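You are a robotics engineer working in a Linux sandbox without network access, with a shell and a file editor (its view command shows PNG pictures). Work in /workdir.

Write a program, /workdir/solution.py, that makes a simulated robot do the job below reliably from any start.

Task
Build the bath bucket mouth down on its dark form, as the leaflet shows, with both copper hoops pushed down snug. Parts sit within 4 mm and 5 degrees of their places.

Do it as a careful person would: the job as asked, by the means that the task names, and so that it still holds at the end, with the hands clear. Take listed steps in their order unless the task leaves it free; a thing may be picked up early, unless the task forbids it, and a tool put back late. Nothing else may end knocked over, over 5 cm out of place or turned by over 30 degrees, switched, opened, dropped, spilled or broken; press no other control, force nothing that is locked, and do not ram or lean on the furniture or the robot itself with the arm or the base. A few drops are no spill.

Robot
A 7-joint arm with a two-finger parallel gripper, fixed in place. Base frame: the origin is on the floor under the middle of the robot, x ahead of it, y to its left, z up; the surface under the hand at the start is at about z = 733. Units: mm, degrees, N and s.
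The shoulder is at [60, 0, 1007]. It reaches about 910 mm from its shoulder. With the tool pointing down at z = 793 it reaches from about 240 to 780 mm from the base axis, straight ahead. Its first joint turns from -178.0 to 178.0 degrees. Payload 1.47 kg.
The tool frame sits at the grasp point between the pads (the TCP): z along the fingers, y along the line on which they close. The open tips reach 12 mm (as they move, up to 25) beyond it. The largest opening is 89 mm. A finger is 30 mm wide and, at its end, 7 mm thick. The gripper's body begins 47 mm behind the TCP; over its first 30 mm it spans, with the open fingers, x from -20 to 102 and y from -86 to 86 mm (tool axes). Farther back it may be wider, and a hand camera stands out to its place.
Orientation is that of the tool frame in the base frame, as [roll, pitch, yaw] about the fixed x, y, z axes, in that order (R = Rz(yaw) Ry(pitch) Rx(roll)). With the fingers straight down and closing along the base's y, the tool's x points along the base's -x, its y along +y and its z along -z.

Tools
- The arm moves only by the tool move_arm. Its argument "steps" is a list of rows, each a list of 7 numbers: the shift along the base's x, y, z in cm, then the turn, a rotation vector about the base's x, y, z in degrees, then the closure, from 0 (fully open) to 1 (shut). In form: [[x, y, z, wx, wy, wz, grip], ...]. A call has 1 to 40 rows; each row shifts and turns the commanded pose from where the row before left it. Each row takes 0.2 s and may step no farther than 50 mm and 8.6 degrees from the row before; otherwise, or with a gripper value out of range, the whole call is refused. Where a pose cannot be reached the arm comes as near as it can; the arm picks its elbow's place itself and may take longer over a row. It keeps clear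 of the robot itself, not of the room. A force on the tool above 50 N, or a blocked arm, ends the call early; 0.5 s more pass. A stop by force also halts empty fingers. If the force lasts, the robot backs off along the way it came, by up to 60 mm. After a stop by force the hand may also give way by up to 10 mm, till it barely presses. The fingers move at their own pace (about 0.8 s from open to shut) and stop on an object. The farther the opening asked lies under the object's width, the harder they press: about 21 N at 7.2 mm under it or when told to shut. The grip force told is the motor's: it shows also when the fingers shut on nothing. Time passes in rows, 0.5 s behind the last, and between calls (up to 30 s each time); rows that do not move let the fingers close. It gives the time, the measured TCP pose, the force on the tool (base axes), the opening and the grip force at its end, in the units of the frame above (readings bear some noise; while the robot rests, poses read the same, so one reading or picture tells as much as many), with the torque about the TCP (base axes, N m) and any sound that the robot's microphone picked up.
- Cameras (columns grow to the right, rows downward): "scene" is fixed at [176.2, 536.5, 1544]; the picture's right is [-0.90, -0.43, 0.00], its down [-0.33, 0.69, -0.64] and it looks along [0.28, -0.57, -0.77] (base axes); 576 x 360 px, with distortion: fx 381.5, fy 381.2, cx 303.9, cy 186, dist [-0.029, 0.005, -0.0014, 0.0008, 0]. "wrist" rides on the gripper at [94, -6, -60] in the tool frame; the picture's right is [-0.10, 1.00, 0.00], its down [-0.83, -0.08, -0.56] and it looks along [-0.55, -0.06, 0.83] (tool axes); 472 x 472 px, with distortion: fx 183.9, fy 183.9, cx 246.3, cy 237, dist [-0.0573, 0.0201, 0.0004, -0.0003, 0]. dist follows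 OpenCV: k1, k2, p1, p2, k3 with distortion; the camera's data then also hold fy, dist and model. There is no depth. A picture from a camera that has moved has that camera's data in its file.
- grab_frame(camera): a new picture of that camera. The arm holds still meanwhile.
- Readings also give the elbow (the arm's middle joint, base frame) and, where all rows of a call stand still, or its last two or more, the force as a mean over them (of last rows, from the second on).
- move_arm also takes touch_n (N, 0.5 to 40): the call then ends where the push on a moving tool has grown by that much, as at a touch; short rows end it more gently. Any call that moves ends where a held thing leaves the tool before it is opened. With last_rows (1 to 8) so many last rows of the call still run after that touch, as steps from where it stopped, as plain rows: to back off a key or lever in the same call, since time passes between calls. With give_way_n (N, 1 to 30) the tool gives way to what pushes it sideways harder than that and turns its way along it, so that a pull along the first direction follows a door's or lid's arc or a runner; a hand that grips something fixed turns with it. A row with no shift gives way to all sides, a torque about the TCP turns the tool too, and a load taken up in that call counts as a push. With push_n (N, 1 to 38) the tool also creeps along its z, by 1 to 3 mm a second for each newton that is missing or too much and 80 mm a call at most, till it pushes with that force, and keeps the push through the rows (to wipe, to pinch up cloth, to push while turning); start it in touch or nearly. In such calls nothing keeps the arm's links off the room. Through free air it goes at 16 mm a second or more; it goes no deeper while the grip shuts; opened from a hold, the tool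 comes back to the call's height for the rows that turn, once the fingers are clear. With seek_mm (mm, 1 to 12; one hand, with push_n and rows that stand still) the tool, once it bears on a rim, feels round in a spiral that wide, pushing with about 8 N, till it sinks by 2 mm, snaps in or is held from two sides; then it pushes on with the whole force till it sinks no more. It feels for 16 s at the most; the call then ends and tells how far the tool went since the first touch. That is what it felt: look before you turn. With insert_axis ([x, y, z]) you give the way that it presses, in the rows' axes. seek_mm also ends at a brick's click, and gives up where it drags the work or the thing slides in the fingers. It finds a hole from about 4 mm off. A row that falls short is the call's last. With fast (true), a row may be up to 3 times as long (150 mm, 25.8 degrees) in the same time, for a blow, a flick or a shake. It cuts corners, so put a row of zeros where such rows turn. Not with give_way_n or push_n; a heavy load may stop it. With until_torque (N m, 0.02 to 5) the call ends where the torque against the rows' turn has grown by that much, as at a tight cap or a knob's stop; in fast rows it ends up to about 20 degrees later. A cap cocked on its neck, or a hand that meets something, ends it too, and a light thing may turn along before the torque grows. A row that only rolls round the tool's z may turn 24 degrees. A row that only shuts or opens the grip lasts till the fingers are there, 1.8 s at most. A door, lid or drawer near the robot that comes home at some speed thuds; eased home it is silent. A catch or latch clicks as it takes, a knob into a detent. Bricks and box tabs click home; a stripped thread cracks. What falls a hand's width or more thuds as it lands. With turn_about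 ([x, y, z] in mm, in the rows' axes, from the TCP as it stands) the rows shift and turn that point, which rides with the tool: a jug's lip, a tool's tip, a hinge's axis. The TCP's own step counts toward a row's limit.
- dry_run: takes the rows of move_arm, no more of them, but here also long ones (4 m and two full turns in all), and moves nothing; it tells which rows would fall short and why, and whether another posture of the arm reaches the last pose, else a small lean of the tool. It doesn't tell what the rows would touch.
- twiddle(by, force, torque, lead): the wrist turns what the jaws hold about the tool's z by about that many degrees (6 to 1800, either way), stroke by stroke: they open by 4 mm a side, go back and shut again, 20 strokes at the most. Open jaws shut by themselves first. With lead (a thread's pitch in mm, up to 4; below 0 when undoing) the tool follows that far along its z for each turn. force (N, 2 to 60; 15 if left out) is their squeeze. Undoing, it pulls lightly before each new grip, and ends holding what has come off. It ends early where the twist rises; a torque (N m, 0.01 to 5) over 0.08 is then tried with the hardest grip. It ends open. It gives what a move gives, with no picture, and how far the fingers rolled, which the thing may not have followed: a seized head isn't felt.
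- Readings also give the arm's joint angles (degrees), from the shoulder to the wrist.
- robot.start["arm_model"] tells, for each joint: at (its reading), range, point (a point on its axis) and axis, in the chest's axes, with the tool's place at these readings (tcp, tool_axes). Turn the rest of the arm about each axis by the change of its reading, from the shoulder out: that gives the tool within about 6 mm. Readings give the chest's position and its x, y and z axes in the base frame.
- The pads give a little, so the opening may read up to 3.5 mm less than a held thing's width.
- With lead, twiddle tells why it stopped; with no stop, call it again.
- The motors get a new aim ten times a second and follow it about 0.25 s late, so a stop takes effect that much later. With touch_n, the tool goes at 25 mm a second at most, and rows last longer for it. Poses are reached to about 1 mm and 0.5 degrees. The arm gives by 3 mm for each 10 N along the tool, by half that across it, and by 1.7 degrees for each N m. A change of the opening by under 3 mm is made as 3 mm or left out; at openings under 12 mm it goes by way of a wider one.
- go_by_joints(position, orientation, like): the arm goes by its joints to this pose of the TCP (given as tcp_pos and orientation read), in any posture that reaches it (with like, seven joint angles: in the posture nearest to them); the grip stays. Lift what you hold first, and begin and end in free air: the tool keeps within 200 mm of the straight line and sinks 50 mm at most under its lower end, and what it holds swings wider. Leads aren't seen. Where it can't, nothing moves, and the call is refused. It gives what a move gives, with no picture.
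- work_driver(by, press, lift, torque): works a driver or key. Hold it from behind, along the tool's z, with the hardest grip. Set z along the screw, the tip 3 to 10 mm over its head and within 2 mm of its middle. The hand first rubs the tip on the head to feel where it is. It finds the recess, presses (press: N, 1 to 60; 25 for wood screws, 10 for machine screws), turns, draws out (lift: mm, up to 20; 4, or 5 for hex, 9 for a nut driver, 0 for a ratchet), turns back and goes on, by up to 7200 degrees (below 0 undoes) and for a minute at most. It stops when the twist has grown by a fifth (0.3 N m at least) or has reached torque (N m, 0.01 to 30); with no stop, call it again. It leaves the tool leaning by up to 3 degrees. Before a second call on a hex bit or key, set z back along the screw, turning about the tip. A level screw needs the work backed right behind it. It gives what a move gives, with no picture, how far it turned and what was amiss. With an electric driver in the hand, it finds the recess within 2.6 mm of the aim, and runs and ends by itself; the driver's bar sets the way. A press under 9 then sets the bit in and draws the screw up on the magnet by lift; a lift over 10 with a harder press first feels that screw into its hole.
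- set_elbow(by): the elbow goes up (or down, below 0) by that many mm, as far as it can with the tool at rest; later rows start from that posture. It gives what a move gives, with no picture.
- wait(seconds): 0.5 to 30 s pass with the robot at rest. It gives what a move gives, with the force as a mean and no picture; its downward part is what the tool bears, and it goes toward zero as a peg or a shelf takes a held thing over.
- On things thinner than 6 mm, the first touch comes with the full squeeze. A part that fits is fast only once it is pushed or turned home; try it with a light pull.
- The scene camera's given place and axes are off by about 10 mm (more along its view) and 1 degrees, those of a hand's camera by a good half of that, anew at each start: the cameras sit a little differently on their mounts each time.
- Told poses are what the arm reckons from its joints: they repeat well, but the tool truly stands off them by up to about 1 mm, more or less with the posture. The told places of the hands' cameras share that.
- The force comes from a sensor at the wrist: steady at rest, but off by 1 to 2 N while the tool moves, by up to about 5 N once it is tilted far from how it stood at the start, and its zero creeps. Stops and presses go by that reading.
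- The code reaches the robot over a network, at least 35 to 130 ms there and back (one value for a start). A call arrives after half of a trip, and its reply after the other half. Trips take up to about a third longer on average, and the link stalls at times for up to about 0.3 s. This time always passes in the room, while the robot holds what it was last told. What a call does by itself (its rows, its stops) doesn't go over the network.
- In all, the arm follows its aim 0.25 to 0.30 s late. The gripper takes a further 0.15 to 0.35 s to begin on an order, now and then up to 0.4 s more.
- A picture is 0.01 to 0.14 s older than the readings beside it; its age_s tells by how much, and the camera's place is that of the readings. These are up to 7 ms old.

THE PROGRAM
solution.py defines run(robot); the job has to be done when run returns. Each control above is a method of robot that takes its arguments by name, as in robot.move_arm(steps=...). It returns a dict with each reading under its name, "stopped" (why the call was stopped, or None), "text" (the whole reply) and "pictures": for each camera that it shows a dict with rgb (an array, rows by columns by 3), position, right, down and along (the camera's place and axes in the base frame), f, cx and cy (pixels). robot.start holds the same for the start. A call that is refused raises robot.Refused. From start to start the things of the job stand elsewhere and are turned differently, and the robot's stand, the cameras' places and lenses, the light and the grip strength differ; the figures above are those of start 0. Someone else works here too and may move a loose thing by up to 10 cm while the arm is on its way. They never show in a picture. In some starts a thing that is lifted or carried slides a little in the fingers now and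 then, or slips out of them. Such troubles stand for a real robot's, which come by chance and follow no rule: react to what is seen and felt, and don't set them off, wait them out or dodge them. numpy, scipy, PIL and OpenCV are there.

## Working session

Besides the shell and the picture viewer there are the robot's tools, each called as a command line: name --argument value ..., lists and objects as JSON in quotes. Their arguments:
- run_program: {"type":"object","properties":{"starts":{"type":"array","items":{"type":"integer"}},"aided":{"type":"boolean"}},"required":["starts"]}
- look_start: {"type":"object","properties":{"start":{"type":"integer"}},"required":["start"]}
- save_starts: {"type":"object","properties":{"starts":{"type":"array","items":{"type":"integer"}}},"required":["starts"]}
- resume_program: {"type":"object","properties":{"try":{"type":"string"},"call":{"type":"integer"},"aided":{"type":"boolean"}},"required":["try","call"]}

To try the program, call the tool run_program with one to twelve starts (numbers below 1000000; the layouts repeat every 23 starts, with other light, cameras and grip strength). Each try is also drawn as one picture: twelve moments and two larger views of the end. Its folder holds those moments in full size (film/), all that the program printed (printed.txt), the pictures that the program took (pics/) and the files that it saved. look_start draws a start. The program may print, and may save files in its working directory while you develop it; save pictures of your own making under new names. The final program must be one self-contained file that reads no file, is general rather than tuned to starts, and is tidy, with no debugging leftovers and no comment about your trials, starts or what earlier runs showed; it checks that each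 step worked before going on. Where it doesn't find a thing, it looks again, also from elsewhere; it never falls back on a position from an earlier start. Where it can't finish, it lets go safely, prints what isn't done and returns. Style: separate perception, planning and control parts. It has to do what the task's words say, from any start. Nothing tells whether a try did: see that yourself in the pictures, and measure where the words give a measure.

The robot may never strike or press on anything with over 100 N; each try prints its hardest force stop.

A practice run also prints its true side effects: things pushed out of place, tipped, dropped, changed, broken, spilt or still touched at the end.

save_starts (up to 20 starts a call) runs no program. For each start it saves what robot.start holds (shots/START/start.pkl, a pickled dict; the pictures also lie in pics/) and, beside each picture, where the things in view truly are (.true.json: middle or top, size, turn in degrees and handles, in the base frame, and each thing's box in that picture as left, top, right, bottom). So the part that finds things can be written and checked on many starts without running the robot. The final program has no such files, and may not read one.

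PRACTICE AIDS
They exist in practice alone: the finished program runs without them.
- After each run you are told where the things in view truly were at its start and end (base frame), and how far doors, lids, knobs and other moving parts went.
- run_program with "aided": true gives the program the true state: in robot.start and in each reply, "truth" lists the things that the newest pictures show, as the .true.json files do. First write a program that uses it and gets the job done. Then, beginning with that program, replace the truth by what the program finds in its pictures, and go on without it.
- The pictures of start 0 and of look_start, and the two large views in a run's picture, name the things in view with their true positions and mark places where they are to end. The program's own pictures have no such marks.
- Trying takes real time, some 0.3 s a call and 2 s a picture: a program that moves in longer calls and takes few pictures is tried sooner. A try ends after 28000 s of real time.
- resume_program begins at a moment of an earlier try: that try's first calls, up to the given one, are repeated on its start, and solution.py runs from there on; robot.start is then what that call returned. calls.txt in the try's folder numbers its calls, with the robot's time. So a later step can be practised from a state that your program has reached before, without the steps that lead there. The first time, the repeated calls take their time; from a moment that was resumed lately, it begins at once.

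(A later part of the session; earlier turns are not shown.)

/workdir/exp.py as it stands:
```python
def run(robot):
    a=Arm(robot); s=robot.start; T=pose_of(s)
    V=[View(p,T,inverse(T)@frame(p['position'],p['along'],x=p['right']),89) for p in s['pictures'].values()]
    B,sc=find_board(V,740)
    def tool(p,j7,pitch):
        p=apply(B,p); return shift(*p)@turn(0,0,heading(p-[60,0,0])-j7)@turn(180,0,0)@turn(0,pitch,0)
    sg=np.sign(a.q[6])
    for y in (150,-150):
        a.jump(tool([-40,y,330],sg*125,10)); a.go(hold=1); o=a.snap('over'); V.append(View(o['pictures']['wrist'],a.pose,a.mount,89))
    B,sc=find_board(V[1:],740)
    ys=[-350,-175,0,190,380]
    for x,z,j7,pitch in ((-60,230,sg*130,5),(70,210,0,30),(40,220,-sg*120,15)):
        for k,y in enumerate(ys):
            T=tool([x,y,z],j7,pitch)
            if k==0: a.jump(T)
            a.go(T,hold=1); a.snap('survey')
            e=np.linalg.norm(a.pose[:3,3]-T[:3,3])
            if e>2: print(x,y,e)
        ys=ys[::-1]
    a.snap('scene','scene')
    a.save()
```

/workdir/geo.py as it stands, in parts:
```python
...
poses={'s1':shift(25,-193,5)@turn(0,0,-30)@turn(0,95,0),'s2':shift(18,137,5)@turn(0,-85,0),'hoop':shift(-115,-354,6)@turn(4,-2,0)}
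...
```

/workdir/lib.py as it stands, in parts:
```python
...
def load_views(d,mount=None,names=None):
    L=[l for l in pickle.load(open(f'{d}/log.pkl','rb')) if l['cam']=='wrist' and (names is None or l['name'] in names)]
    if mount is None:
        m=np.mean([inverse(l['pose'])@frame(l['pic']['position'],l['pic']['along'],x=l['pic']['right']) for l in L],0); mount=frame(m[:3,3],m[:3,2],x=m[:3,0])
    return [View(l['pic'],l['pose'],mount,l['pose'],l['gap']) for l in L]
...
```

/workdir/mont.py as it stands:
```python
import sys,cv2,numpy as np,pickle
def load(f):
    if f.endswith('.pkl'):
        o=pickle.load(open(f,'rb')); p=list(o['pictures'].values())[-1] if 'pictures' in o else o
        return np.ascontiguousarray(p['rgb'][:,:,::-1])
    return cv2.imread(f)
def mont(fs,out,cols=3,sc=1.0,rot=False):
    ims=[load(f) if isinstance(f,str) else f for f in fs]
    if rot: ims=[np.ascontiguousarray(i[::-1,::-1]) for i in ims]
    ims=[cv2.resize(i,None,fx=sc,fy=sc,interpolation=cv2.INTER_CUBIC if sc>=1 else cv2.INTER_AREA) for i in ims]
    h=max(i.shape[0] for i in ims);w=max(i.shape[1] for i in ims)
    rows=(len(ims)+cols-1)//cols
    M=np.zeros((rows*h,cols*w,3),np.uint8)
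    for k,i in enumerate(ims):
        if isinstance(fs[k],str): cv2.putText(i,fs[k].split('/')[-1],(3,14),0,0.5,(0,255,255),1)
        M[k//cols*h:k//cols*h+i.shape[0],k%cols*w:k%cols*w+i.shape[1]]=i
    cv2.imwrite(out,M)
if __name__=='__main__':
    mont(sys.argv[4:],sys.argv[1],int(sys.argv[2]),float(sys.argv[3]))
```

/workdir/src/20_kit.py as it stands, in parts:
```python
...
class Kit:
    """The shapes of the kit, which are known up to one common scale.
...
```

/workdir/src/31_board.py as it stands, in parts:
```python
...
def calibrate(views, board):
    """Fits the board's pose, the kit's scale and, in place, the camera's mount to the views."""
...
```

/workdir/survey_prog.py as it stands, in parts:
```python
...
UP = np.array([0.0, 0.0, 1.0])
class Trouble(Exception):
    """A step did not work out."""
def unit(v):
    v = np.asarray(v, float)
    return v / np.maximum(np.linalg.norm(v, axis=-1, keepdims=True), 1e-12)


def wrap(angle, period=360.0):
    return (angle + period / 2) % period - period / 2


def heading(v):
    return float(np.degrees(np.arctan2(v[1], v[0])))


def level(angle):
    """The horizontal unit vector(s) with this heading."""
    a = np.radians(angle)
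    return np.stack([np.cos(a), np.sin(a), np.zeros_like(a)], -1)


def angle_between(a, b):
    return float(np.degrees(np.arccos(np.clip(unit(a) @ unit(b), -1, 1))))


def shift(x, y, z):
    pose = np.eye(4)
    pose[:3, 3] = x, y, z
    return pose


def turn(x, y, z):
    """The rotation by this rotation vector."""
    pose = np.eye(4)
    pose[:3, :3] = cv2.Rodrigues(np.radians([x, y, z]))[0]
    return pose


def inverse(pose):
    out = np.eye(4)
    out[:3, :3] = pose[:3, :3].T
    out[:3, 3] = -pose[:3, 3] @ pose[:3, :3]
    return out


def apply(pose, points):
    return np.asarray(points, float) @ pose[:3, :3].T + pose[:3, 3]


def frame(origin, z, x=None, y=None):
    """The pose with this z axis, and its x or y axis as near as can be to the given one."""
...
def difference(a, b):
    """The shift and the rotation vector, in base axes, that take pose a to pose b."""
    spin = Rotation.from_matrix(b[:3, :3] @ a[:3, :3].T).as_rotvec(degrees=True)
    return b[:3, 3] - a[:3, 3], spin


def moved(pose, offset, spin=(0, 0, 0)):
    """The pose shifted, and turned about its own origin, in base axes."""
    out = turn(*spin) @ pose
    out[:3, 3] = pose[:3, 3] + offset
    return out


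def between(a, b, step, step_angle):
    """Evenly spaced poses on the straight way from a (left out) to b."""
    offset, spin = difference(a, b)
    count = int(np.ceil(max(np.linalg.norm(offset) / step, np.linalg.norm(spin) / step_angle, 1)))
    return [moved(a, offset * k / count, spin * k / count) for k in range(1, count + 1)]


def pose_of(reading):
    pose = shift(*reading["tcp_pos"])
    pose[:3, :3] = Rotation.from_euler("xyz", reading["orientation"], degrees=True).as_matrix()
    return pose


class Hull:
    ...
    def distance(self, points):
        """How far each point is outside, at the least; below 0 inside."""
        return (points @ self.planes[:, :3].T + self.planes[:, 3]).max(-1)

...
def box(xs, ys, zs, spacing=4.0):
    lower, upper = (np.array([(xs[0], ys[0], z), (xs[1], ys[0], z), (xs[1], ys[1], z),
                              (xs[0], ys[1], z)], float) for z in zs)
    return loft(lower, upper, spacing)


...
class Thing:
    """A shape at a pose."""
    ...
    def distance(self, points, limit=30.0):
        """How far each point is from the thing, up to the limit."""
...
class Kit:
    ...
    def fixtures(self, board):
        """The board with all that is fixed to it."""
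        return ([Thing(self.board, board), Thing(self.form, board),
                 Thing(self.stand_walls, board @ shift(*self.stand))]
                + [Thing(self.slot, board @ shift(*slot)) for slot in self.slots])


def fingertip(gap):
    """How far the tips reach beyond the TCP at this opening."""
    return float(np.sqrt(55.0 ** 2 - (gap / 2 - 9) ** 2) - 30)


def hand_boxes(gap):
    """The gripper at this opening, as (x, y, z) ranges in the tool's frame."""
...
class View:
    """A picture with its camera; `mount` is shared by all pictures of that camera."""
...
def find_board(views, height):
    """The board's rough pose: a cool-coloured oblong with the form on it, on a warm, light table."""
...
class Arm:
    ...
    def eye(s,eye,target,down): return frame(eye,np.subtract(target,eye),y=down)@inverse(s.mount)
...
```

```bash
cd /workdir && python3 - <<'E'
from mont import mont
import pickle,numpy as np
mont(['runs/006_start12/film/04_18s.png','runs/006_start12/film/09_41s.png'],'v/a.png',2,0.8)
for i in (0,1,2,4,5,12,23,27,35):
    s=pickle.load(open(f'shots/{i}/start.pkl','rb')); print(i,np.round(s['pictures']['scene']['position']),s['tcp_pos'],s['orientation'])
print(s['arm_model'])
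E
cat runs/006_start12/calls.txt | head -12 | cut -c1-200
```

```text
0 [ 176.  536. 1544.] [435.4, -158.0, 1054.6] [-180.0, 0.0, -180.0]
1 [  77.  641. 1473.] [425.8, 263.5, 1071.7] [-180.0, 0.0, 180.0]
2 [  334. -1155.  1593.] [533.9, -17.3, 1026.6] [179.9, 0.2, -179.8]
4 [-899.  990. 1942.] [99.5, 370.4, 1081.0] [-180.0, 0.0, 180.0]
5 [-422.  530. 1374.] [200.5, 413.7, 1088.0] [179.9, 0.1, -179.8]
12 [-212.  640. 1546.] [377.5, 229.2, 1093.8] [-180.0, 0.0, -180.0]
23 [  88.  449. 1593.] [428.5, 32.8, 1068.8] [-180.0, 0.0, 179.9]
27 [ 459. -140. 1699.] [42.3, 511.6, 1028.2] [179.9, 0.1, 179.9]
35 [ 336. -339. 1521.] [423.0, 325.8, 1034.5] [180.0, 0.0, -180.0]
{'at': [39.71, 1.72, 2.26, 103.81, -0.07, 74.52, -137.98], 'range': [[-175.0, 175.0], [-116.0, 118.0], [-175.0, 175.0], [-3.0, 181.0], [-175.0, 175.0], [-95.0, 178.0], [-175.0, 175.0]], 'point': [[60.0, 0.0, 0.0], [60.0, 0.0, 0.0], [66.8, 5.6, 292.9], [105.8, 40.7, 291.3], [366.6, 275.3, 274.3], [366.6, 275.3, 274.3], [423.0, 326.0, 177.2]], 'axis': [[0.0, 0.0, 1.0], [-0.6389, 0.7693, 0.0], [0.0231, 0.0192, 0.9995], [-0.6686, 0.7436, 0.0012], [0.7162, 0.6445, -0.2677], [-0.6689, 0.7434, 0.0], [-0.0007, -0.0006, -1.0]], 'slides': [False, False, False, False, False, False, False], 'tcp': [422.9, 325.9, 27.4], 'tool_axes': [[-1.0, 0.0007, 0.0007], [0.0007, 1.0, -0.0006], [-0.0007, -0.0006, -1.0]]}
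1 4.0 s go_by_joints
2 5.7 s move_arm
3 5.8 s grab_frame
4 7.2 s go_by_joints
5 8.2 s move_arm
6 8.2 s grab_frame
7 11.4 s go_by_joints
8 12.4 s move_arm
9 12.4 s grab_frame
10 14.1 s move_arm
11 14.2 s grab_frame
12 15.9 s move_arm
```

View /workdir/v/a.png

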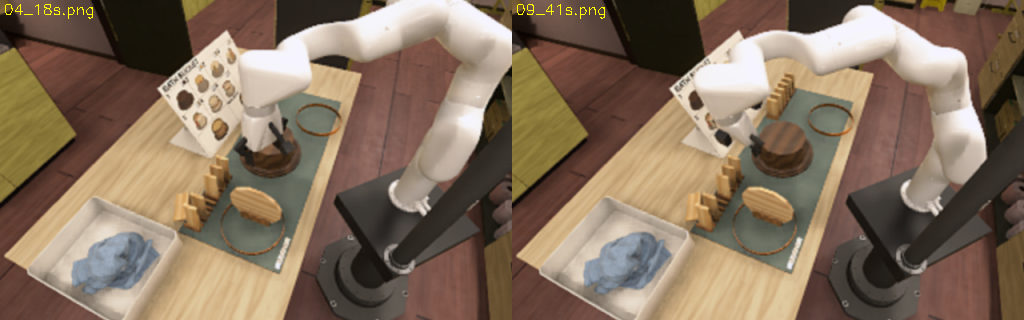

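```bash
cd /workdir && mkdir -p old && mv common.py view.py board.py geo.py ba.py gm.py exp.py geo.pkl he0.pkl kin.py survey_prog.py old/ && cat > src/40_space.py <<'E'
# ======================================================================================
# Planning: reach and clearance
# ======================================================================================


class Kinematics:
    """The arm's joints, from the model that the robot tells."""

    def __init__(self, start):
        model = start["arm_model"]
        chest = shift(*start["chest position"])
        chest[:3, :3] = np.transpose(start["chest axes"])
        self.rest = np.array(model["at"])
        self.low, self.high = np.transpose(model["range"])
        self.points = apply(chest, model["point"])
        self.axes = unit(model["axis"] @ chest[:3, :3].T)
        self.tool = chest @ frame(model["tcp"], model["tool_axes"][2], x=model["tool_axes"][0])
        self.shoulder = self.points[0]
        self.span = np.linalg.norm(self.points[[3, 5]] - self.points[[0, 3]], axis=1).sum()
        self.wrist_depth = (self.tool[:3, 3] - self.points[5]) @ self.tool[:3, 2]

    def bearing(self, point):
        return heading(point - self.shoulder)

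    def forward(self, joints):
        """The tool's pose, and a point on and the direction of each joint's axis."""
        spin, offset = np.eye(3), np.zeros(3)
        points, axes = np.empty((7, 3)), np.empty((7, 3))
        for k, angle in enumerate(np.radians(joints - self.rest)):
            points[k], axes[k] = spin @ self.points[k] + offset, spin @ self.axes[k]
            spin = spin @ cv2.Rodrigues(self.axes[k] * angle)[0]
            offset = points[k] - spin @ self.points[k]
        pose = shift(*offset)
        pose[:3, :3] = spin
        return pose @ self.tool, points, axes

    def solve(self, pose, joints, elbow_up=False):
        """The joints nearest to the given ones that reach the pose with room to spare, or None."""
        joints = np.array(joints, float)
        for _ in range(25):
            now, points, axes = self.forward(joints)
            error = np.r_[(pose[:3, 3] - now[:3, 3]) / 300, cv2.Rodrigues(pose[:3, :3] @ now[:3, :3].T)[0].ravel()]
            if np.abs(error).max() < 0.002:
                joints[6] = wrap(joints[6]) if elbow_up else joints[6]
                bent = np.linalg.norm(points[5] - self.shoulder) < self.span - 6
                return joints if bent and np.minimum(joints - self.low, self.high - joints).min() > 4 else None
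            jacobian = np.vstack([np.cross(axes, now[:3, 3] - points).T / 300, axes.T])
            jacobian[:, 2] *= not elbow_up
            step = jacobian.T @ np.linalg.solve(jacobian @ jacobian.T + 0.001 * np.eye(6), error)
            joints += np.degrees(step / max(1, np.abs(step).max() / 0.5))
        return None

    def posture(self, pose):
        """The joints that reach the pose with the elbow up, or None."""
        wrist = apply(pose, [0, 0, -self.wrist_depth]) - self.shoulder
        if np.linalg.norm(wrist) > self.span + 76:
            return None
        seed = np.array([heading(wrist), 15, 0, 110, 0, 60, 0.0])
        now = self.forward(seed)[0]
        now = turn(*unit(np.cross(now[:3, 2], pose[:3, 2])) * angle_between(now[:3, 2], pose[:3, 2])) @ now
        seed[6] = heading(pose[:3, 0] @ now[:3, :3])
        return self.solve(pose, seed, elbow_up=True)

    def follow(self, poses, joints=None):
        """The joints at the end of straight moves through the poses, or None."""
        joints = self.posture(poses[0]) if joints is None else joints
        for a, b in zip(poses, poses[1:]):
            for pose in between(a, b, 60, 15):
                if joints is not None:
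                    joints = self.solve(pose, joints)
        return joints

    def forearm(self, joints):
        """Points along the middle of the arm from the elbow to the wrist."""
        tool, points, _ = self.forward(joints)
        return np.vstack([np.linspace(points[3], points[5], 8), apply(tool, [0, 0, -self.wrist_depth])])


class Hand:
    """The shape of the gripper with its camera and wrist."""

    def __init__(self, camera):
        x, y, z = camera
        self.fixed = [((20, x + 20), (y - 22, y + 22), (z - 50, z + 13)), ((-40, 40), (-40, 40), (-290, -175))]
        self.shapes = {}

    def at(self, pose, gap):
        gap = round(gap)
        if gap not in self.shapes:
            boxes = [box(*ranges, spacing=40) for ranges in hand_boxes(gap) + self.fixed]
            self.shapes[gap] = sum(boxes[1:], boxes[0])
        return Thing(self.shapes[gap], pose)


class Space:
    """The things that a move has to keep clear of."""

    ARM_RADIUS = 55.0

    def __init__(self, things):
        self.things = list(things)
        self.centres = np.array([thing.centre for thing in self.things])
        self.radii = np.array([thing.shape.radius for thing in self.things])
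        self.cloud = np.vstack([apply(thing.pose, thing.shape.edges[:, 0]) for thing in self.things])

    def clearance(self, body, limit=10.0):
        """The room between a body and the things, up to the limit."""
        near = np.linalg.norm(self.centres - body.centre, axis=1) < self.radii + body.shape.radius + limit
        corners = body.corners
        return min([body.distance(self.cloud, limit).min()]
                   + [self.things[k].distance(corners, limit).min() for k in np.flatnonzero(near)])

    def arm_clearance(self, points):
        return min(thing.distance(points, self.ARM_RADIUS + 20).min() for thing in self.things) - self.ARM_RADIUS


E
cat > src/50_arm.py <<'E'
# ======================================================================================
# Control: the arm
# ======================================================================================

WIDE_OPEN = 89.0


def camera_pose(picture):
    return frame(picture["position"], picture["along"], x=picture["right"])


class Arm:
    """Moves and readings. Each move starts from the measured pose, so errors do not add up."""

    def __init__(self, robot):
        self.robot = robot
        self.note(robot.start)
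        self.opening = self.gap
        self.mount = inverse(self.pose) @ camera_pose(robot.start["pictures"]["wrist"])

    def note(self, reply):
        self.pose, self.joints = pose_of(reply), np.array(reply["joint angles"])
        self.gap, self.force = reply["finger_gap"], np.array(reply["force"])
        self.stopped = reply.get("stopped")

    def row(self, offset=(0, 0, 0), spin=(0, 0, 0)):
        closure = np.clip(1 - self.opening / WIDE_OPEN, 0, 1)
        return [float(value) for value in (*np.divide(offset, 10), *spin, closure)]

    def run_rows(self, rows, **options):
        for first in range(0, len(rows), 40):
            self.note(self.robot.move_arm(steps=rows[first:first + 40], **options))
            if self.stopped:
                break

    def rows_through(self, poses, step, step_angle=8.0):
        way = [self.pose]
        for pose in poses:
            way += between(way[-1], pose, step, step_angle)
        return [self.row(*difference(a, b)) for a, b in zip(way, way[1:])]

    def move(self, *poses, step=40.0):
        """Goes straight through the poses, so many mm a row."""
        self.run_rows(self.rows_through(poses, step) + [self.row()])
        if self.stopped:
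            raise Trouble(f"a move was stopped: {self.stopped}")

    def move_by(self, offset, step=40.0):
        self.move(moved(self.pose, offset), step=step)

    def settle(self, pose, step=40.0):
        """Goes to the pose, and makes up for what it falls short by."""
        self.move(pose, step=step)
        offset, spin = difference(self.pose, pose)
        if np.linalg.norm(offset) > 0.3 or np.linalg.norm(spin) > 0.15:
            self.move(pose)
        if np.linalg.norm(difference(self.pose, pose)[0]) > 3:
            raise Trouble("the arm fell short of a pose")

    def touch(self, pose, force, step=2.0):
        """Goes towards the pose until the push has grown by the force. Tells whether it did."""
        self.run_rows(self.rows_through([pose], step), touch_n=force)
        return bool(self.stopped)

    def rest(self):
        """Holds still for a steady reading of the force."""
        self.run_rows([self.row()] * 2)
        return self.force

    def grip(self, opening):
        self.opening = opening
        self.run_rows([self.row()] * 2)

    def swing(self, pose, joints):
        """Goes to the pose by the joints."""
        angles = Rotation.from_matrix(pose[:3, :3]).as_euler("xyz", degrees=True)
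        try:
            self.note(self.robot.go_by_joints(position=pose[:3, 3].tolist(), orientation=angles.tolist(),
                                              like=joints.tolist()))
        except self.robot.Refused as refusal:
            raise Trouble(f"a move was refused: {refusal}") from refusal
        if self.stopped:
            raise Trouble(f"a move was stopped: {self.stopped}")

    def look(self):
        picture = self.robot.grab_frame(camera="wrist")["pictures"]["wrist"]
        return View(picture, self.pose, self.mount, self.pose, self.gap)


E
cat > build.sh <<'E'
#!/bin/bash
# build.sh [extra files]: src + extras -> solution.py
cd /workdir; cat src/*.py "$@" > solution.py; python3 -m py_compile solution.py && wc -l solution.py
E
cat > dev.py <<'E'
import pickle
np.set_printoptions(precision=2,suppress=True,linewidth=200)
LOG=[]
_look=Arm.look
def look(self,name=''):
    picture = self.robot.grab_frame(camera="wrist")["pictures"]["wrist"]
    LOG.append(dict(name=name,cam='wrist',pic=picture,pose=self.pose.copy(),gap=self.gap))
    return View(picture, self.pose, self.mount, self.pose, self.gap)
Arm.look=look
def eul(T): return Rotation.from_matrix(T[:3,:3]).as_euler('xyz',degrees=True)
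def run(robot):
    try: main(robot)
    finally: pickle.dump(LOG,open('log.pkl','wb'))
E
cat > e1.py <<'E'
def main(robot):
    import os
    print(os.getcwd(),os.path.exists('/workdir/runs/006_start12/cal.pkl'))
    a=Arm(robot); kin=Kinematics(robot.start); s=robot.start
    V=[View(p,np.eye(4),camera_pose(p),a.pose,a.gap) for p in s['pictures'].values()]
    B,sc=find_board(V,740)
    def down(p,j7,pitch=0): return shift(*p)@turn(0,0,kin.bearing(p)-j7)@turn(180,0,0)@turn(0,pitch,0)
    def jump(T): a.swing(T,kin.posture(T))
    V=[]
    for x,y,z,j7,p in [(-60,-175,230,-130,5),(-60,190,230,-130,5),(70,190,210,0,30),(70,0,210,0,30),(70,-175,210,0,30),(40,-175,220,120,15),(40,0,220,120,15),(40,190,220,120,15)]:
        T=down(apply(B,(x,y,z)),j7,p); jump(T); p0=a.pose; a.rest(); V.append(a.look())
        print('settle',*difference(p0,a.pose),*difference(T,a.pose))
    kit,B,sc=calibrate(V,B); print(kit.scale,B[:3,3],eul(B),sc,a.mount[:3,3])
    a.grip(0); T=down(apply(B,(0,0,200)),60); jump(T)
    a.settle(moved(T,[0,0,-200+kit.deck+fingertip(0)+6]))
    print(a.touch(moved(a.pose,[0,0,-12]),3,0.7),a.pose[2,3]-fingertip(0)-B[2,3]-kit.deck,a.rest(),a.pose[2,3]-fingertip(0)-B[2,3]-kit.deck)
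    a.move(moved(T,[0,0,40])); a.grip(40)
    fx=kit.fixtures(B)
    bot,sc=fit(V,Thing(kit.bottom,B@shift(*kit.stand)@shift(0,0,kit.bottom_apothem)@turn(90,0,0)),fx[1:],ROUGH); print(sc,bot.pose[:3,3])
    depth=20
    G=frame(bot.centre+UP*(kit.bottom_apothem-depth+fingertip(9)),-UP,x=bot.pose[:3,0])
    jump(moved(G,60*UP)); a.settle(G); a.look('pre'); f0=a.rest(); a.grip(0); print('gap',a.gap,a.force); a.move_by(80*UP,20); print('weight',a.rest()-f0); a.look('held')
    H=inverse(G)@bot.pose
    pickle.dump((kit.scale,B,a.mount,H,{k:s[k] for k in ('arm_model','chest position','chest axes')}),open('state.pkl','wb'))
    for az in range(0,360,30):
        for sg in (1,-1):
            d=B[:3,:3]@level(az)
            P=frame(apply(B,(0,0,kit.deck+kit.bottom_thickness/2+1))-d*(H[2,3]+depth+4),d,y=sg*UP)
            q=kin.posture(P)
            if q is not None: print(az,sg,q.round(),kin.forward(q)[1][5].round())
E
./build.sh dev.py e1.py
```

```text
bash: ./build.sh: Permission denied
```

run_program --starts '[12]'

```text
start 12: the program ran to its end; ended at 41 s after 40 calls; force stops 0; side effects: none; picture: runs/007_start12/film.png
truly, at the start (base frame, mm): bucket bottom middle [182.0, 502.0, 826.0], turned -135.0 degrees; bucket stave middle [374.0, 546.0, 798.0], turned 135.0 degrees; bucket stave middle [346.0, 574.0, 798.0], turned 135.0 degrees; bucket stave middle [318.0, 602.0, 798.0], turned 135.0 degrees; bucket stave middle [317.0, 711.0, 746.0], turned -91.0 degrees; bucket stave middle [263.0, 658.0, 798.0], turned 135.0 degrees; bucket stave middle [235.0, 686.0, 798.0], turned 135.0 degrees; bucket stave middle [610.0, 310.0, 798.0], turned -45.0 degrees; bucket stave middle [637.0, 282.0, 798.0], turned -45.0 degrees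; bucket stave middle [665.0, 254.0, 798.0], turned -45.0 degrees; bucket stave middle [693.0, 226.0, 798.0], turned -45.0 degrees; bucket stave middle [721.0, 198.0, 798.0], turned -45.0 degrees; bucket stave middle [748.0, 170.0, 798.0], turned -45.0 degrees; large copper hoop middle [167.0, 520.0, 754.0], turned 63.0 degrees; small copper hoop middle [501.0, 94.0, 754.0], turned 34.0 degrees; bucket form middle [415.0, 352.0, 790.0], turned -45.0 degrees
truly, at the end (base frame, mm): bucket bottom middle [182.0, 502.0, 826.0], turned -135.0 degrees; bucket stave middle [374.0, 546.0, 798.0], turned 135.0 degrees; bucket stave middle [346.0, 574.0, 798.0], turned 135.0 degrees; bucket stave middle [318.0, 602.0, 798.0], turned 135.0 degrees; bucket stave middle [317.0, 711.0, 746.0], turned -91.0 degrees; bucket stave middle [263.0, 658.0, 798.0], turned 135.0 degrees; bucket stave middle [235.0, 686.0, 798.0], turned 135.0 degrees; bucket stave middle [637.0, 282.0, 798.0], turned -45.0 degrees; bucket stave middle [665.0, 254.0, 798.0], turned -45.0 degrees; bucket stave middle [693.0, 226.0, 798.0], turned -45.0 degrees; bucket stave middle [721.0, 198.0, 798.0], turned -45.0 degrees; bucket stave middle [748.0, 170.0, 798.0], turned -45.0 degrees; large copper hoop middle [167.0, 520.0, 754.0], turned 63.0 degrees; blue pyjama top middle [202.0, 928.0, 773.0], its own corners (two of the hem, then the upper outer ends) [[262.0, 875.0, 743.0], [205.0, 920.0, 743.0], [237.0, 1032.0, 742.0], [187.0, 835.0, 742.0]], the middle of its top edge [159.0, 1004.0, 746.0], 21% lying open; pyjama basket middle [211.0, 932.0, 780.0], turned 45.0 degrees; bucket form middle [415.0, 352.0, 790.0], turned -45.0 degrees
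40 380 13.129602477180859
```

```bash
cd /workdir && chmod +x build.sh && ./build.sh dev.py e1.py
```

```text
808 solution.py
```

run_program --starts '[12]'

```text
start 12: the program ran to its end; ended at 51 s after 41 calls; force stops 0; side effects: oke bottom is still touched; picture: runs/008_start12/film.png
truly, at the start (base frame, mm): bucket bottom middle [182.0, 502.0, 826.0], turned -135.0 degrees; bucket stave middle [374.0, 546.0, 798.0], turned 135.0 degrees; bucket stave middle [346.0, 574.0, 798.0], turned 135.0 degrees; bucket stave middle [318.0, 602.0, 798.0], turned 135.0 degrees; bucket stave middle [317.0, 711.0, 746.0], turned -91.0 degrees; bucket stave middle [263.0, 658.0, 798.0], turned 135.0 degrees; bucket stave middle [235.0, 686.0, 798.0], turned 135.0 degrees; bucket stave middle [610.0, 310.0, 798.0], turned -45.0 degrees; bucket stave middle [637.0, 282.0, 798.0], turned -45.0 degrees; bucket stave middle [665.0, 254.0, 798.0], turned -45.0 degrees; bucket stave middle [693.0, 226.0, 798.0], turned -45.0 degrees; bucket stave middle [721.0, 198.0, 798.0], turned -45.0 degrees; bucket stave middle [748.0, 170.0, 798.0], turned -45.0 degrees; large copper hoop middle [167.0, 520.0, 754.0], turned 63.0 degrees; small copper hoop middle [501.0, 94.0, 754.0], turned 34.0 degrees; bucket form middle [415.0, 352.0, 790.0], turned -45.0 degrees
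truly, at the end (base frame, mm): bucket bottom middle [182.0, 502.0, 905.0], turned -135.0 degrees; bucket stave middle [374.0, 546.0, 798.0], turned 135.0 degrees; bucket stave middle [346.0, 574.0, 798.0], turned 135.0 degrees; bucket stave middle [318.0, 602.0, 798.0], turned 135.0 degrees; bucket stave middle [317.0, 711.0, 746.0], turned -91.0 degrees; bucket stave middle [263.0, 658.0, 798.0], turned 135.0 degrees; bucket stave middle [235.0, 686.0, 798.0], turned 135.0 degrees; large copper hoop middle [167.0, 520.0, 754.0], turned 63.0 degrees; small copper hoop middle [501.0, 94.0, 754.0], turned 34.0 degrees; bucket form middle [415.0, 352.0, 790.0], turned -45.0 degrees; bucket work board middle [401.0, 338.0, 757.0], turned -45.0 degrees
/workdir/runs/008_start12 True
settle [-0.2  0.1  0. ] [-0.05 -0.09  0.1 ] [-0.02  0.17 -0.2 ] [-0.08  0.27 -0.09]
settle [0.  0.  0.2] [0. 0. 0.] [ 0.48 -0.32 -0.3 ] [-0.13  0.07 -0.07]
settle [-0.1 -0.1 -0.1] [ 0.  -0.   0.1] [-0.45 -0.25  0.  ] [0.04 0.08 0.02]
settle [0.1 0.9 0.7] [-0.06 -0.06  0.05] [0.3 0.  0. ] [ 0.   -0.    0.01]
settle [-0.1  0.8  0.4] [-0.11 -0.17  0.1 ] [0.16 0.15 0.1 ] [-0.2   0.01  0.16]
settle [ 0.  -0.1  0. ] [ 0.01  0.1  -0.03] [-0.53  0.16  0.1 ] [-0.2   0.01  0.08]
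settle [ 0.   0.  -0.1] [0. 0. 0.] [-0.58  0.02 -0.1 ] [ 0.   -0.   -0.05]
settle [-0.6  0.4  0. ] [0. 0. 0.] [0.37 0.07 0.1 ] [0.03 0.14 0.13]
1.0325676306269946 [415.01 351.65 746.75] [ 0.    0.   44.92] 0.5047427114566923 [ 93.35  -7.18 -67.07]
True -0.3682383971219423 [-0.1  0.  -0.1] -0.3682383971219423
0.7764372756356104 [182.46 501.55 826.5 ]
gap 10.0 [-0.2  0.4 -0.1]
weight [ 0.1 -0.4 -0.6]
30 1 [  2.  24.   0. 154. 107.  89.  93.] [319.  10. 916.]
30 -1 [  2.  24.   0. 154. 107.  89. -87.] [319.  10. 916.]
60 1 [  0.  39.   0. 120.  76.  95. 111.] [481.   2. 911.]
60 -1 [  0.  39.   0. 120.  76.  95. -69.] [481.   2. 911.]
90 1 [  7.  63.   0.  74.  60. 115. 127.] [633.  68. 901.]
90 -1 [  7.  63.   0.  74.  60. 115. -53.] [633.  68. 901.]
270 1 [ 83.  62.   0.  74. -61. 115.  53.] [132. 571. 901.]
270 -1 [  83.   62.    0.   74.  -61.  115. -127.] [132. 571. 901.]
300 1 [ 89.  39.   0. 121. -77.  95.  70.] [ 65. 419. 911.]
300 -1 [  89.   39.    0.  120.  -77.   95. -110.] [ 65. 419. 911.]
330 1 [  87.   23.    0.  154. -108.   89.   88.] [ 73. 257. 916.]
330 -1 [  87.   23.    0.  154. -108.   89.  -92.] [ 73. 257. 916.]
```

```bash
cd /workdir && cat >> dev.py <<'E'
def restore(robot,d):
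    global a,kin,kit,B,H,fx
    s,B,m,H,st=pickle.load(open(f'/workdir/runs/{d}/state.pkl','rb'))
    a=Arm.__new__(Arm); a.robot=robot; a.note(robot.wait(seconds=0.5)); a.mount=m; kin=Kinematics(st); kit=Kit(s); fx=kit.fixtures(B)
    a.opening=a.gap if a.gap>11.5 else 0
def down(p,j7,pitch=0): return shift(*p)@turn(0,0,kin.bearing(p)-j7)@turn(180,0,0)@turn(0,pitch,0)
def jump(T): a.swing(T,kin.posture(T))
def rel(T): P=inverse(B)@T; return P[:3,3],eul(P)
E
cat > e2.py <<'E'
def main(robot):
    restore(robot,'008_start12'); depth=20
    a.move_by(60*UP)
    d=B[:3,:3]@level(300); back=depth+4
    P=frame(apply(B,(0,0,kit.deck+kit.bottom_thickness/2))-d*(H[2,3]+back),d,y=UP)
    jump(moved(P,90*UP)); a.settle(moved(P,15*UP)); v=a.look('above')
    t,sc=fit([v],Thing(kit.bottom,a.pose@H),(),ROUGH); print('inhand',sc,*difference(a.pose@H,t.pose),a.rest())
    a.settle(moved(P,1.0*UP),10); print(a.rest()); a.look('down')
    a.grip(20); print(a.gap); v=a.look('open')
    a.move_by(-d*(depth+8),15); a.grip(0); v=a.look('closed')
    t,sc=fit([v],Thing(kit.bottom,P@H),(),ROUGH); print('laid',sc,*rel(t.pose))
    E=frame(apply(B,(0,0,kit.deck+9))-d*(kit.bottom_apothem+fingertip(0)),d,y=UP)
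    a.settle(moved(E,-d*(back+6)));a.move(E,step=4); print(*difference(E,a.pose)); a.look('pushed')
    a.move_by(-d*30); a.look('back'); a.move_by(120*UP); a.grip(89)
    V=[]
    for j7 in (120,0,-120):
        T=down(apply(B,(0,0,170)),j7,20); T=moved(T,-T[:3,0]*[40,40,0]); jump(T); a.rest(); V.append(a.look('check'))
    t,sc=fit(V,Thing(kit.bottom,B@shift(0,0,kit.deck+kit.bottom_thickness/2)),(),ROUGH); print('final',sc,*rel(t.pose))
E
./build.sh dev.py e2.py
```

```text
804 solution.py
```

resume_program --try "008_start12" --call 41

```text
start 12: the program crashed; ended at 55 s after 3 calls; force stops 0; side effects: none; picture: runs/009_start12/film.png
truly, at the start (base frame, mm): bucket bottom middle [182.0, 502.0, 826.0], turned -135.0 degrees; bucket stave middle [374.0, 546.0, 798.0], turned 135.0 degrees; bucket stave middle [346.0, 574.0, 798.0], turned 135.0 degrees; bucket stave middle [318.0, 602.0, 798.0], turned 135.0 degrees; bucket stave middle [317.0, 711.0, 746.0], turned -91.0 degrees; bucket stave middle [263.0, 658.0, 798.0], turned 135.0 degrees; bucket stave middle [235.0, 686.0, 798.0], turned 135.0 degrees; bucket stave middle [610.0, 310.0, 798.0], turned -45.0 degrees; bucket stave middle [637.0, 282.0, 798.0], turned -45.0 degrees; bucket stave middle [665.0, 254.0, 798.0], turned -45.0 degrees; bucket stave middle [693.0, 226.0, 798.0], turned -45.0 degrees; bucket stave middle [721.0, 198.0, 798.0], turned -45.0 degrees; bucket stave middle [748.0, 170.0, 798.0], turned -45.0 degrees; large copper hoop middle [167.0, 520.0, 754.0], turned 63.0 degrees; small copper hoop middle [501.0, 94.0, 754.0], turned 34.0 degrees; bucket form middle [415.0, 352.0, 790.0], turned -45.0 degrees
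truly, at the end (base frame, mm): bucket bottom middle [321.0, 346.0, 821.0], turned -85.0 degrees; bucket stave middle [374.0, 546.0, 798.0], turned 135.0 degrees; bucket stave middle [346.0, 574.0, 798.0], turned 135.0 degrees; bucket stave middle [318.0, 602.0, 798.0], turned 135.0 degrees; bucket stave middle [317.0, 711.0, 746.0], turned -91.0 degrees; bucket stave middle [263.0, 658.0, 798.0], turned 135.0 degrees; bucket stave middle [235.0, 686.0, 798.0], turned 135.0 degrees; bucket stave middle [610.0, 310.0, 798.0], turned -45.0 degrees; bucket stave middle [637.0, 282.0, 798.0], turned -45.0 degrees; bucket stave middle [665.0, 254.0, 798.0], turned -45.0 degrees; bucket stave middle [693.0, 226.0, 798.0], turned -45.0 degrees; bucket stave middle [721.0, 198.0, 798.0], turned -45.0 degrees; bucket stave middle [748.0, 171.0, 798.0], turned -45.0 degrees; large copper hoop middle [167.0, 520.0, 754.0], turned 63.0 degrees; small copper hoop middle [501.0, 94.0, 754.0], turned 34.0 degrees; bucket form middle [415.0, 352.0, 790.0], turned -45.0 degrees
Traceback (most recent call last):
  File "solution.py", line 777, in run
    try: main(robot)
         ~~~~^^^^^^^
  File "solution.py", line 792, in main
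    jump(moved(P,90*UP)); a.settle(moved(P,15*UP)); v=a.look('above')
    ~~~~^^^^^^^^^^^^^^^^
  File "solution.py", line 785, in jump
    def jump(T): a.swing(T,kin.posture(T))
                 ~~~~~~~^^^^^^^^^^^^^^^^^^
  File "solution.py", line 759, in swing
    raise Trouble(f"a move was stopped: {self.stopped}")
<run_path>.Trouble: a move was stopped: the held thing left the tool; the commanded pose is now the measured one
```

View /workdir/runs/009_start12/film.png

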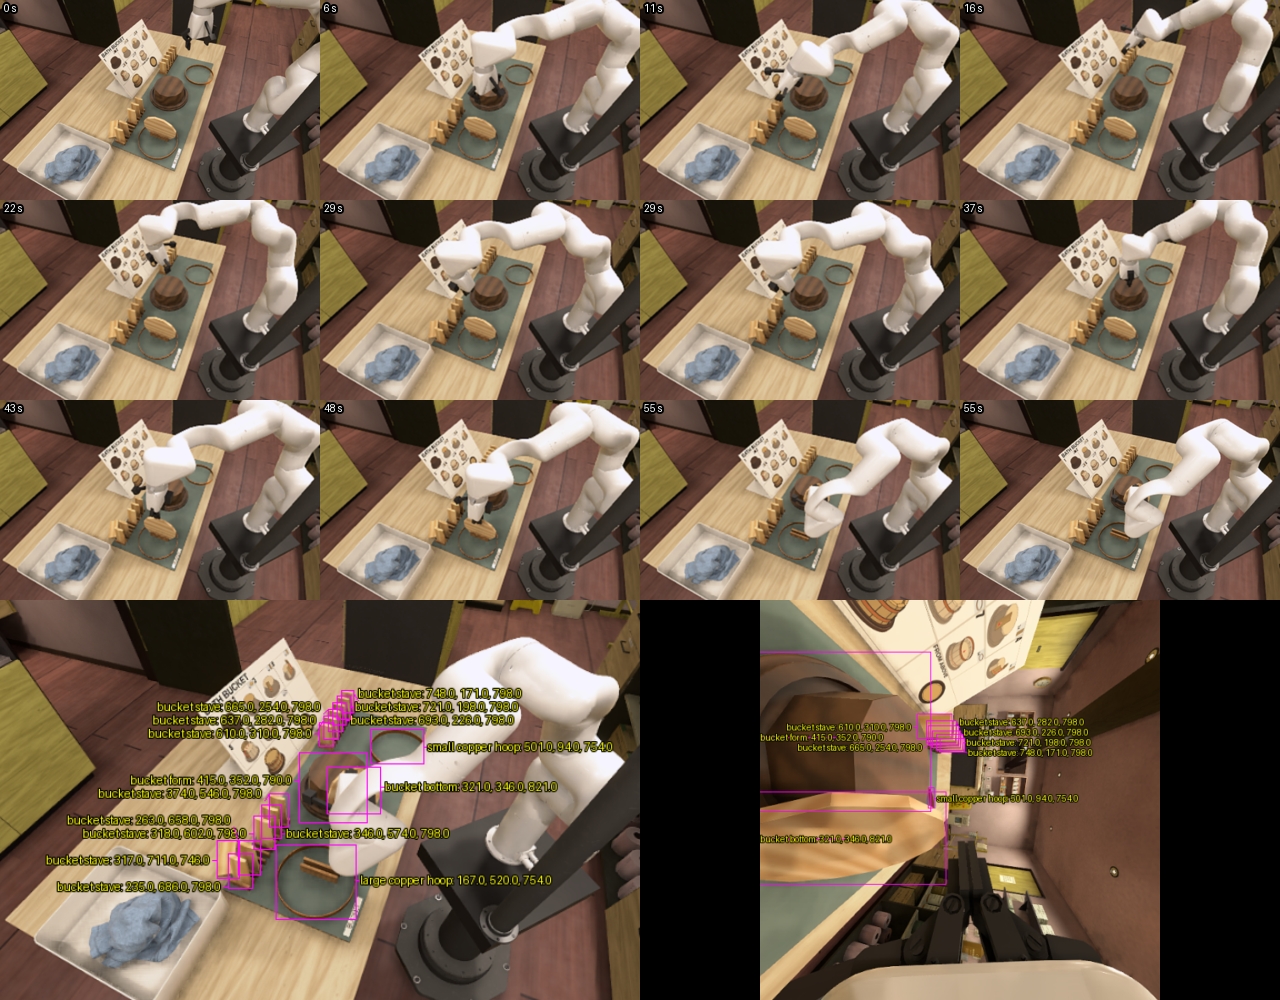

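```bash
cd /workdir && cat runs/009_start12/calls.txt | tail -5; ls runs/009_start12/film; python3 - <<'E'
from lib import *
V=load_views('runs/008_start12',names=('pre','held'))
mont([v.rgb[:,:,::-1].copy() for v in V],'v/a.png',2,1.2)
E
```

```text
40 50.9 s move_arm
41 50.9 s grab_frame
42 52.0 s wait
43 53.2 s move_arm
44 55.3 s go_by_joints
00_0s.png
01_6s.png
02_11s.png
03_16s.png
04_22s.png
05_29s.png
06_29s.png
07_37s.png
08_43s.png
09_48s.png
10_55s.png
11_55s.png
```

View /workdir/v/a.png

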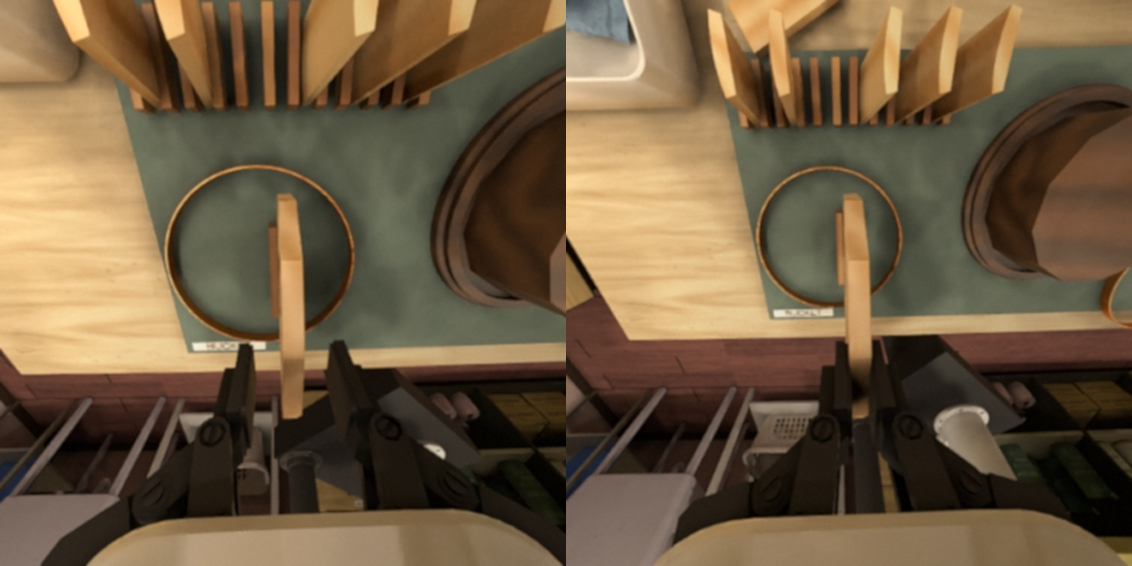

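```bash
cd /workdir && python3 - <<'E'
s=open('e2.py').read()
s=s.replace("    jump(moved(P,90*UP)); a.settle","""    q0,q1=a.joints,kin.posture(moved(P,90*UP))
    for u in np.linspace(0,1,7)[1:]:
        a.move(kin.forward(q0+u*(q1-q0))[0]); v=a.look('turn')
        t,sc=fit([v],Thing(kit.bottom,a.pose@H),(),ROUGH); D=inverse(a.pose)@t.pose; print('inhand',round(sc,2),*difference(H,D),a.gap,a.force,t.centre)
    a.settle""")
open('e2.py','w').write(s)
E
./build.sh dev.py e2.py
```

```text
808 solution.py
```

resume_program --try "008_start12" --call 41

```text
start 12: the program crashed; ended at 60 s after 11 calls; force stops 0; side effects: none; picture: runs/010_start12/film.png
truly, at the start (base frame, mm): bucket bottom middle [182.0, 502.0, 826.0], turned -135.0 degrees; bucket stave middle [374.0, 546.0, 798.0], turned 135.0 degrees; bucket stave middle [346.0, 574.0, 798.0], turned 135.0 degrees; bucket stave middle [318.0, 602.0, 798.0], turned 135.0 degrees; bucket stave middle [317.0, 711.0, 746.0], turned -91.0 degrees; bucket stave middle [263.0, 658.0, 798.0], turned 135.0 degrees; bucket stave middle [235.0, 686.0, 798.0], turned 135.0 degrees; bucket stave middle [610.0, 310.0, 798.0], turned -45.0 degrees; bucket stave middle [637.0, 282.0, 798.0], turned -45.0 degrees; bucket stave middle [665.0, 254.0, 798.0], turned -45.0 degrees; bucket stave middle [693.0, 226.0, 798.0], turned -45.0 degrees; bucket stave middle [721.0, 198.0, 798.0], turned -45.0 degrees; bucket stave middle [748.0, 170.0, 798.0], turned -45.0 degrees; large copper hoop middle [167.0, 520.0, 754.0], turned 63.0 degrees; small copper hoop middle [501.0, 94.0, 754.0], turned 34.0 degrees; bucket form middle [415.0, 352.0, 790.0], turned -45.0 degrees
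truly, at the end (base frame, mm): bucket bottom middle [322.0, 328.0, 820.0], turned -89.0 degrees; bucket stave middle [374.0, 546.0, 798.0], turned 135.0 degrees; bucket stave middle [346.0, 574.0, 798.0], turned 135.0 degrees; bucket stave middle [318.0, 602.0, 798.0], turned 135.0 degrees; bucket stave middle [317.0, 711.0, 746.0], turned -91.0 degrees; bucket stave middle [263.0, 658.0, 798.0], turned 135.0 degrees; bucket stave middle [235.0, 686.0, 798.0], turned 135.0 degrees; bucket stave middle [610.0, 310.0, 798.0], turned -45.0 degrees; bucket stave middle [637.0, 282.0, 798.0], turned -45.0 degrees; bucket stave middle [665.0, 254.0, 798.0], turned -45.0 degrees; bucket stave middle [693.0, 226.0, 798.0], turned -45.0 degrees; bucket stave middle [721.0, 198.0, 798.0], turned -45.0 degrees; bucket stave middle [748.0, 171.0, 798.0], turned -45.0 degrees; large copper hoop middle [167.0, 520.0, 754.0], turned 63.0 degrees; small copper hoop middle [501.0, 94.0, 754.0], turned 34.0 degrees; bucket form middle [415.0, 352.0, 790.0], turned -45.0 degrees
inhand 0.82 [-0.21 -0.11  0.14] [-0.35 -0.01  0.1 ] 10.0 [-0.2  0.1 -0.6] [220.57 441.34 910.54]
inhand 0.7 [-0.12 -0.07  0.22] [-0.46  0.21  0.27] 10.0 [-0.4  0.  -0.3] [264.45 389.28 881.77]
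inhand 0.12 [-0.59  1.1   0.21] [ 0.42 -0.47  0.63] 14.5 [-3.2  0.9  0.2] [305.88 347.62 876.31]
inhand 0.21 [ 1.    3.19 -0.27] [ 2.81  0.25 -4.31] 4.1 [-4.6 -3.1 26.5] [352.16 329.69 903.24]
Traceback (most recent call last):
  File "solution.py", line 777, in run
    try: main(robot)
         ~~~~^^^^^^^
  File "solution.py", line 794, in main
    a.move(kin.forward(q0+u*(q1-q0))[0]); v=a.look('turn')
    ~~~~~~^^^^^^^^^^^^^^^^^^^^^^^^^^^^^^
  File "solution.py", line 722, in move
    raise Trouble(f"a move was stopped: {self.stopped}")
<run_path>.Trouble: a move was stopped: stopped in row 3: the held thing left the tool; the commanded pose is now the measured one
```

```bash
cd /workdir && cat >> src/40_space.py <<'E'
class Planner:
    """Checks moves for reach and clearance. A load is a thing whose pose is given in the tool's frame."""

    def __init__(self, start, camera):
        self.kinematics, self.hand = Kinematics(start), Hand(camera)

    def downward(self, point, twist, pitch=0.0):
        """The tool pointing down at a point, its camera turned by the twist from the far side."""
        return (shift(*point) @ turn(0, 0, self.kinematics.bearing(point) - twist) @ turn(180, 0, 0)
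                @ turn(0, pitch, 0))

    def room(self, space, pose, gap, load=None, limit=10.0):
        bodies = [self.hand.at(pose, gap)] + ([Thing(load.shape, pose @ load.pose)] if load else [])
        return min(space.clearance(body, limit) for body in bodies)

    def is_clear(self, space, poses, gap, load=None, margin=2.0, step=15.0):
        """Whether straight moves through the poses keep the margin."""
        way = [poses[0]] + [pose for a, b in zip(poses, poses[1:]) for pose in between(a, b, step, 10)]
        return all(self.room(space, pose, gap, load, margin + 1) >= margin for pose in way)

    def arm_is_clear(self, space, joints):
        return joints is not None and space.arm_clearance(self.kinematics.forearm(joints)) > 5

    def raised(self, pose, height):
        """The pose lifted to the height, and drawn in as far as the reach asks for."""
        lift = max(height - pose[2, 3], 0)
        for share in (0, 0.25, 0.6):
            above = moved(pose, lift * (UP - share * level(self.kinematics.bearing(pose[:3, 3]))))
            if lift == 0 or self.kinematics.posture(above) is not None:
                break
        return above

    def route(self, space, start, joints, goal, gap, load):
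        """The poses to rise to and to come down from, and the joints to swing to between them."""
        for height in min(start[2, 3], goal[2, 3]) + np.arange(0, 450, 30):
            first, last = self.raised(start, height), self.raised(goal, height)
            ends = self.kinematics.follow([start, first], joints), self.kinematics.posture(last)
            if ends[0] is None or ends[1] is None:
                continue
            count = int(np.abs((ends[1] - ends[0]) * [3, 3, 2, 3, 2, 2, 1]).max() / 10) + 3
            if all(self.room(space, self.kinematics.forward(q)[0], gap, load, 25) > 20 and self.arm_is_clear(space, q)
                   for q in np.linspace(*ends, count)):
                return first, last, ends[1]
        raise Trouble("there is no free way to a pose")


E
cat >> dev.py <<'E'
def travel(T,sp,load=None):
    f,l,q=pl.route(sp,a.pose,a.joints,T,a.gap,load)
    if f[2,3]>a.pose[2,3]+1: a.move(f)
    a.swing(l,q); a.move(T)
E
sed -i 's/global a,kin,kit,B,H,fx/global a,kin,kit,B,H,fx,pl/; s/kin=Kinematics(st);/pl=Planner(st,m[:3,3]); kin=pl.kinematics;/' dev.py
cat > e2.py <<'E'
def main(robot):
    restore(robot,'008_start12'); depth=20
    sp=Space(fx+[Thing(kit.stave,B@shift(*s)@shift(0,0,51)@turn(0,0,90)) for s in kit.slots])
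    d=B[:3,:3]@level(300); back=depth+4
    P=frame(apply(B,(0,0,kit.deck+kit.bottom_thickness/2))-d*(H[2,3]+back),d,y=UP)
    travel(moved(P,15*UP),sp,Thing(kit.bottom,H)); v=a.look('above')
    t,sc=fit([v],Thing(kit.bottom,a.pose@H),(),ROUGH); print('inhand',sc,*difference(a.pose@H,t.pose),a.rest())
    a.settle(moved(P,1.0*UP),10); print(a.rest()); a.look('down')
    a.grip(20); print(a.gap); v=a.look('open')
    a.move_by(-d*(depth+8),15); a.grip(0); v=a.look('closed')
    t,sc=fit([v],Thing(kit.bottom,P@H),(),ROUGH); print('laid',sc,*rel(t.pose))
    E=frame(apply(B,(0,0,kit.deck+9))-d*(kit.bottom_apothem+fingertip(0)),d,y=UP)
    a.settle(moved(E,-d*(back+6)));a.move(E,step=4); print(*difference(E,a.pose)); a.look('pushed')
    a.move_by(-d*30); a.look('back'); a.move_by(120*UP); a.grip(89)
    V=[]
    for j7 in (120,0,-120):
        T=down(apply(B,(0,0,170)),j7,20); T=moved(T,-T[:3,0]*[40,40,0]); travel(T,sp); V.append(a.look('check'))
    t,sc=fit(V,Thing(kit.bottom,B@shift(0,0,kit.deck+kit.bottom_thickness/2)),(),ROUGH); print('final',sc,*rel(t.pose))
E
./build.sh dev.py e2.py
```

```text
854 solution.py
```

resume_program --try "008_start12" --call 41

```text
start 12: the program crashed; ended at 53 s after 3 calls; force stops 0; side effects: oke bottom is still touched; picture: runs/011_start12/film.png
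truly, at the start (base frame, mm): bucket bottom middle [182.0, 502.0, 826.0], turned -135.0 degrees; bucket stave middle [374.0, 546.0, 798.0], turned 135.0 degrees; bucket stave middle [346.0, 574.0, 798.0], turned 135.0 degrees; bucket stave middle [318.0, 602.0, 798.0], turned 135.0 degrees; bucket stave middle [317.0, 711.0, 746.0], turned -91.0 degrees; bucket stave middle [263.0, 658.0, 798.0], turned 135.0 degrees; bucket stave middle [235.0, 686.0, 798.0], turned 135.0 degrees; bucket stave middle [610.0, 310.0, 798.0], turned -45.0 degrees; bucket stave middle [637.0, 282.0, 798.0], turned -45.0 degrees; bucket stave middle [665.0, 254.0, 798.0], turned -45.0 degrees; bucket stave middle [693.0, 226.0, 798.0], turned -45.0 degrees; bucket stave middle [721.0, 198.0, 798.0], turned -45.0 degrees; bucket stave middle [748.0, 170.0, 798.0], turned -45.0 degrees; large copper hoop middle [167.0, 520.0, 754.0], turned 63.0 degrees; small copper hoop middle [501.0, 94.0, 754.0], turned 34.0 degrees; bucket form middle [415.0, 352.0, 790.0], turned -45.0 degrees
truly, at the end (base frame, mm): bucket bottom middle [182.0, 502.0, 979.0], turned -135.0 degrees; bucket stave middle [374.0, 546.0, 798.0], turned 135.0 degrees; bucket stave middle [346.0, 574.0, 798.0], turned 135.0 degrees; bucket stave middle [318.0, 602.0, 798.0], turned 135.0 degrees; bucket stave middle [317.0, 711.0, 746.0], turned -91.0 degrees; bucket stave middle [263.0, 658.0, 798.0], turned 135.0 degrees; bucket stave middle [235.0, 686.0, 798.0], turned 135.0 degrees; bucket stave middle [665.0, 254.0, 798.0], turned -45.0 degrees; bucket stave middle [693.0, 226.0, 798.0], turned -45.0 degrees; large copper hoop middle [167.0, 520.0, 754.0], turned 63.0 degrees; small copper hoop middle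 [501.0, 94.0, 754.0], turned 34.0 degrees; bucket form middle [415.0, 352.0, 790.0], turned -45.0 degrees; bucket work board middle [401.0, 338.0, 757.0], turned -45.0 degrees
Traceback (most recent call last):
  File "solution.py", line 800, in swing
    self.note(self.robot.go_by_joints(position=pose[:3, 3].tolist(), orientation=angles.tolist(),
              ~~~~~~~~~~~~~~~~~~~~~~~^^^^^^^^^^^^^^^^^^^^^^^^^^^^^^^^^^^^^^^^^^^^^^^^^^^^^^^^^^^^
Refused: it found no way there; nothing moved

The above exception was the direct cause of the following exception:

Traceback (most recent call last):
  File "solution.py", line 823, in run
    try: main(robot)
         ~~~~^^^^^^^
  File "solution.py", line 842, in main
    travel(moved(P,15*UP),sp,Thing(kit.bottom,H)); v=a.look('above')
    ~~~~~~^^^^^^^^^^^^^^^^^^^^^^^^^^^^^^^^^^^^^^^
  File "solution.py", line 836, in travel
    a.swing(l,q); a.move(T)
    ~~~~~~~^^^^^
  File "solution.py", line 803, in swing
    raise Trouble(f"a move was refused: {refusal}") from refusal
<run_path>.Trouble: a move was refused: it found no way there; nothing moved
```

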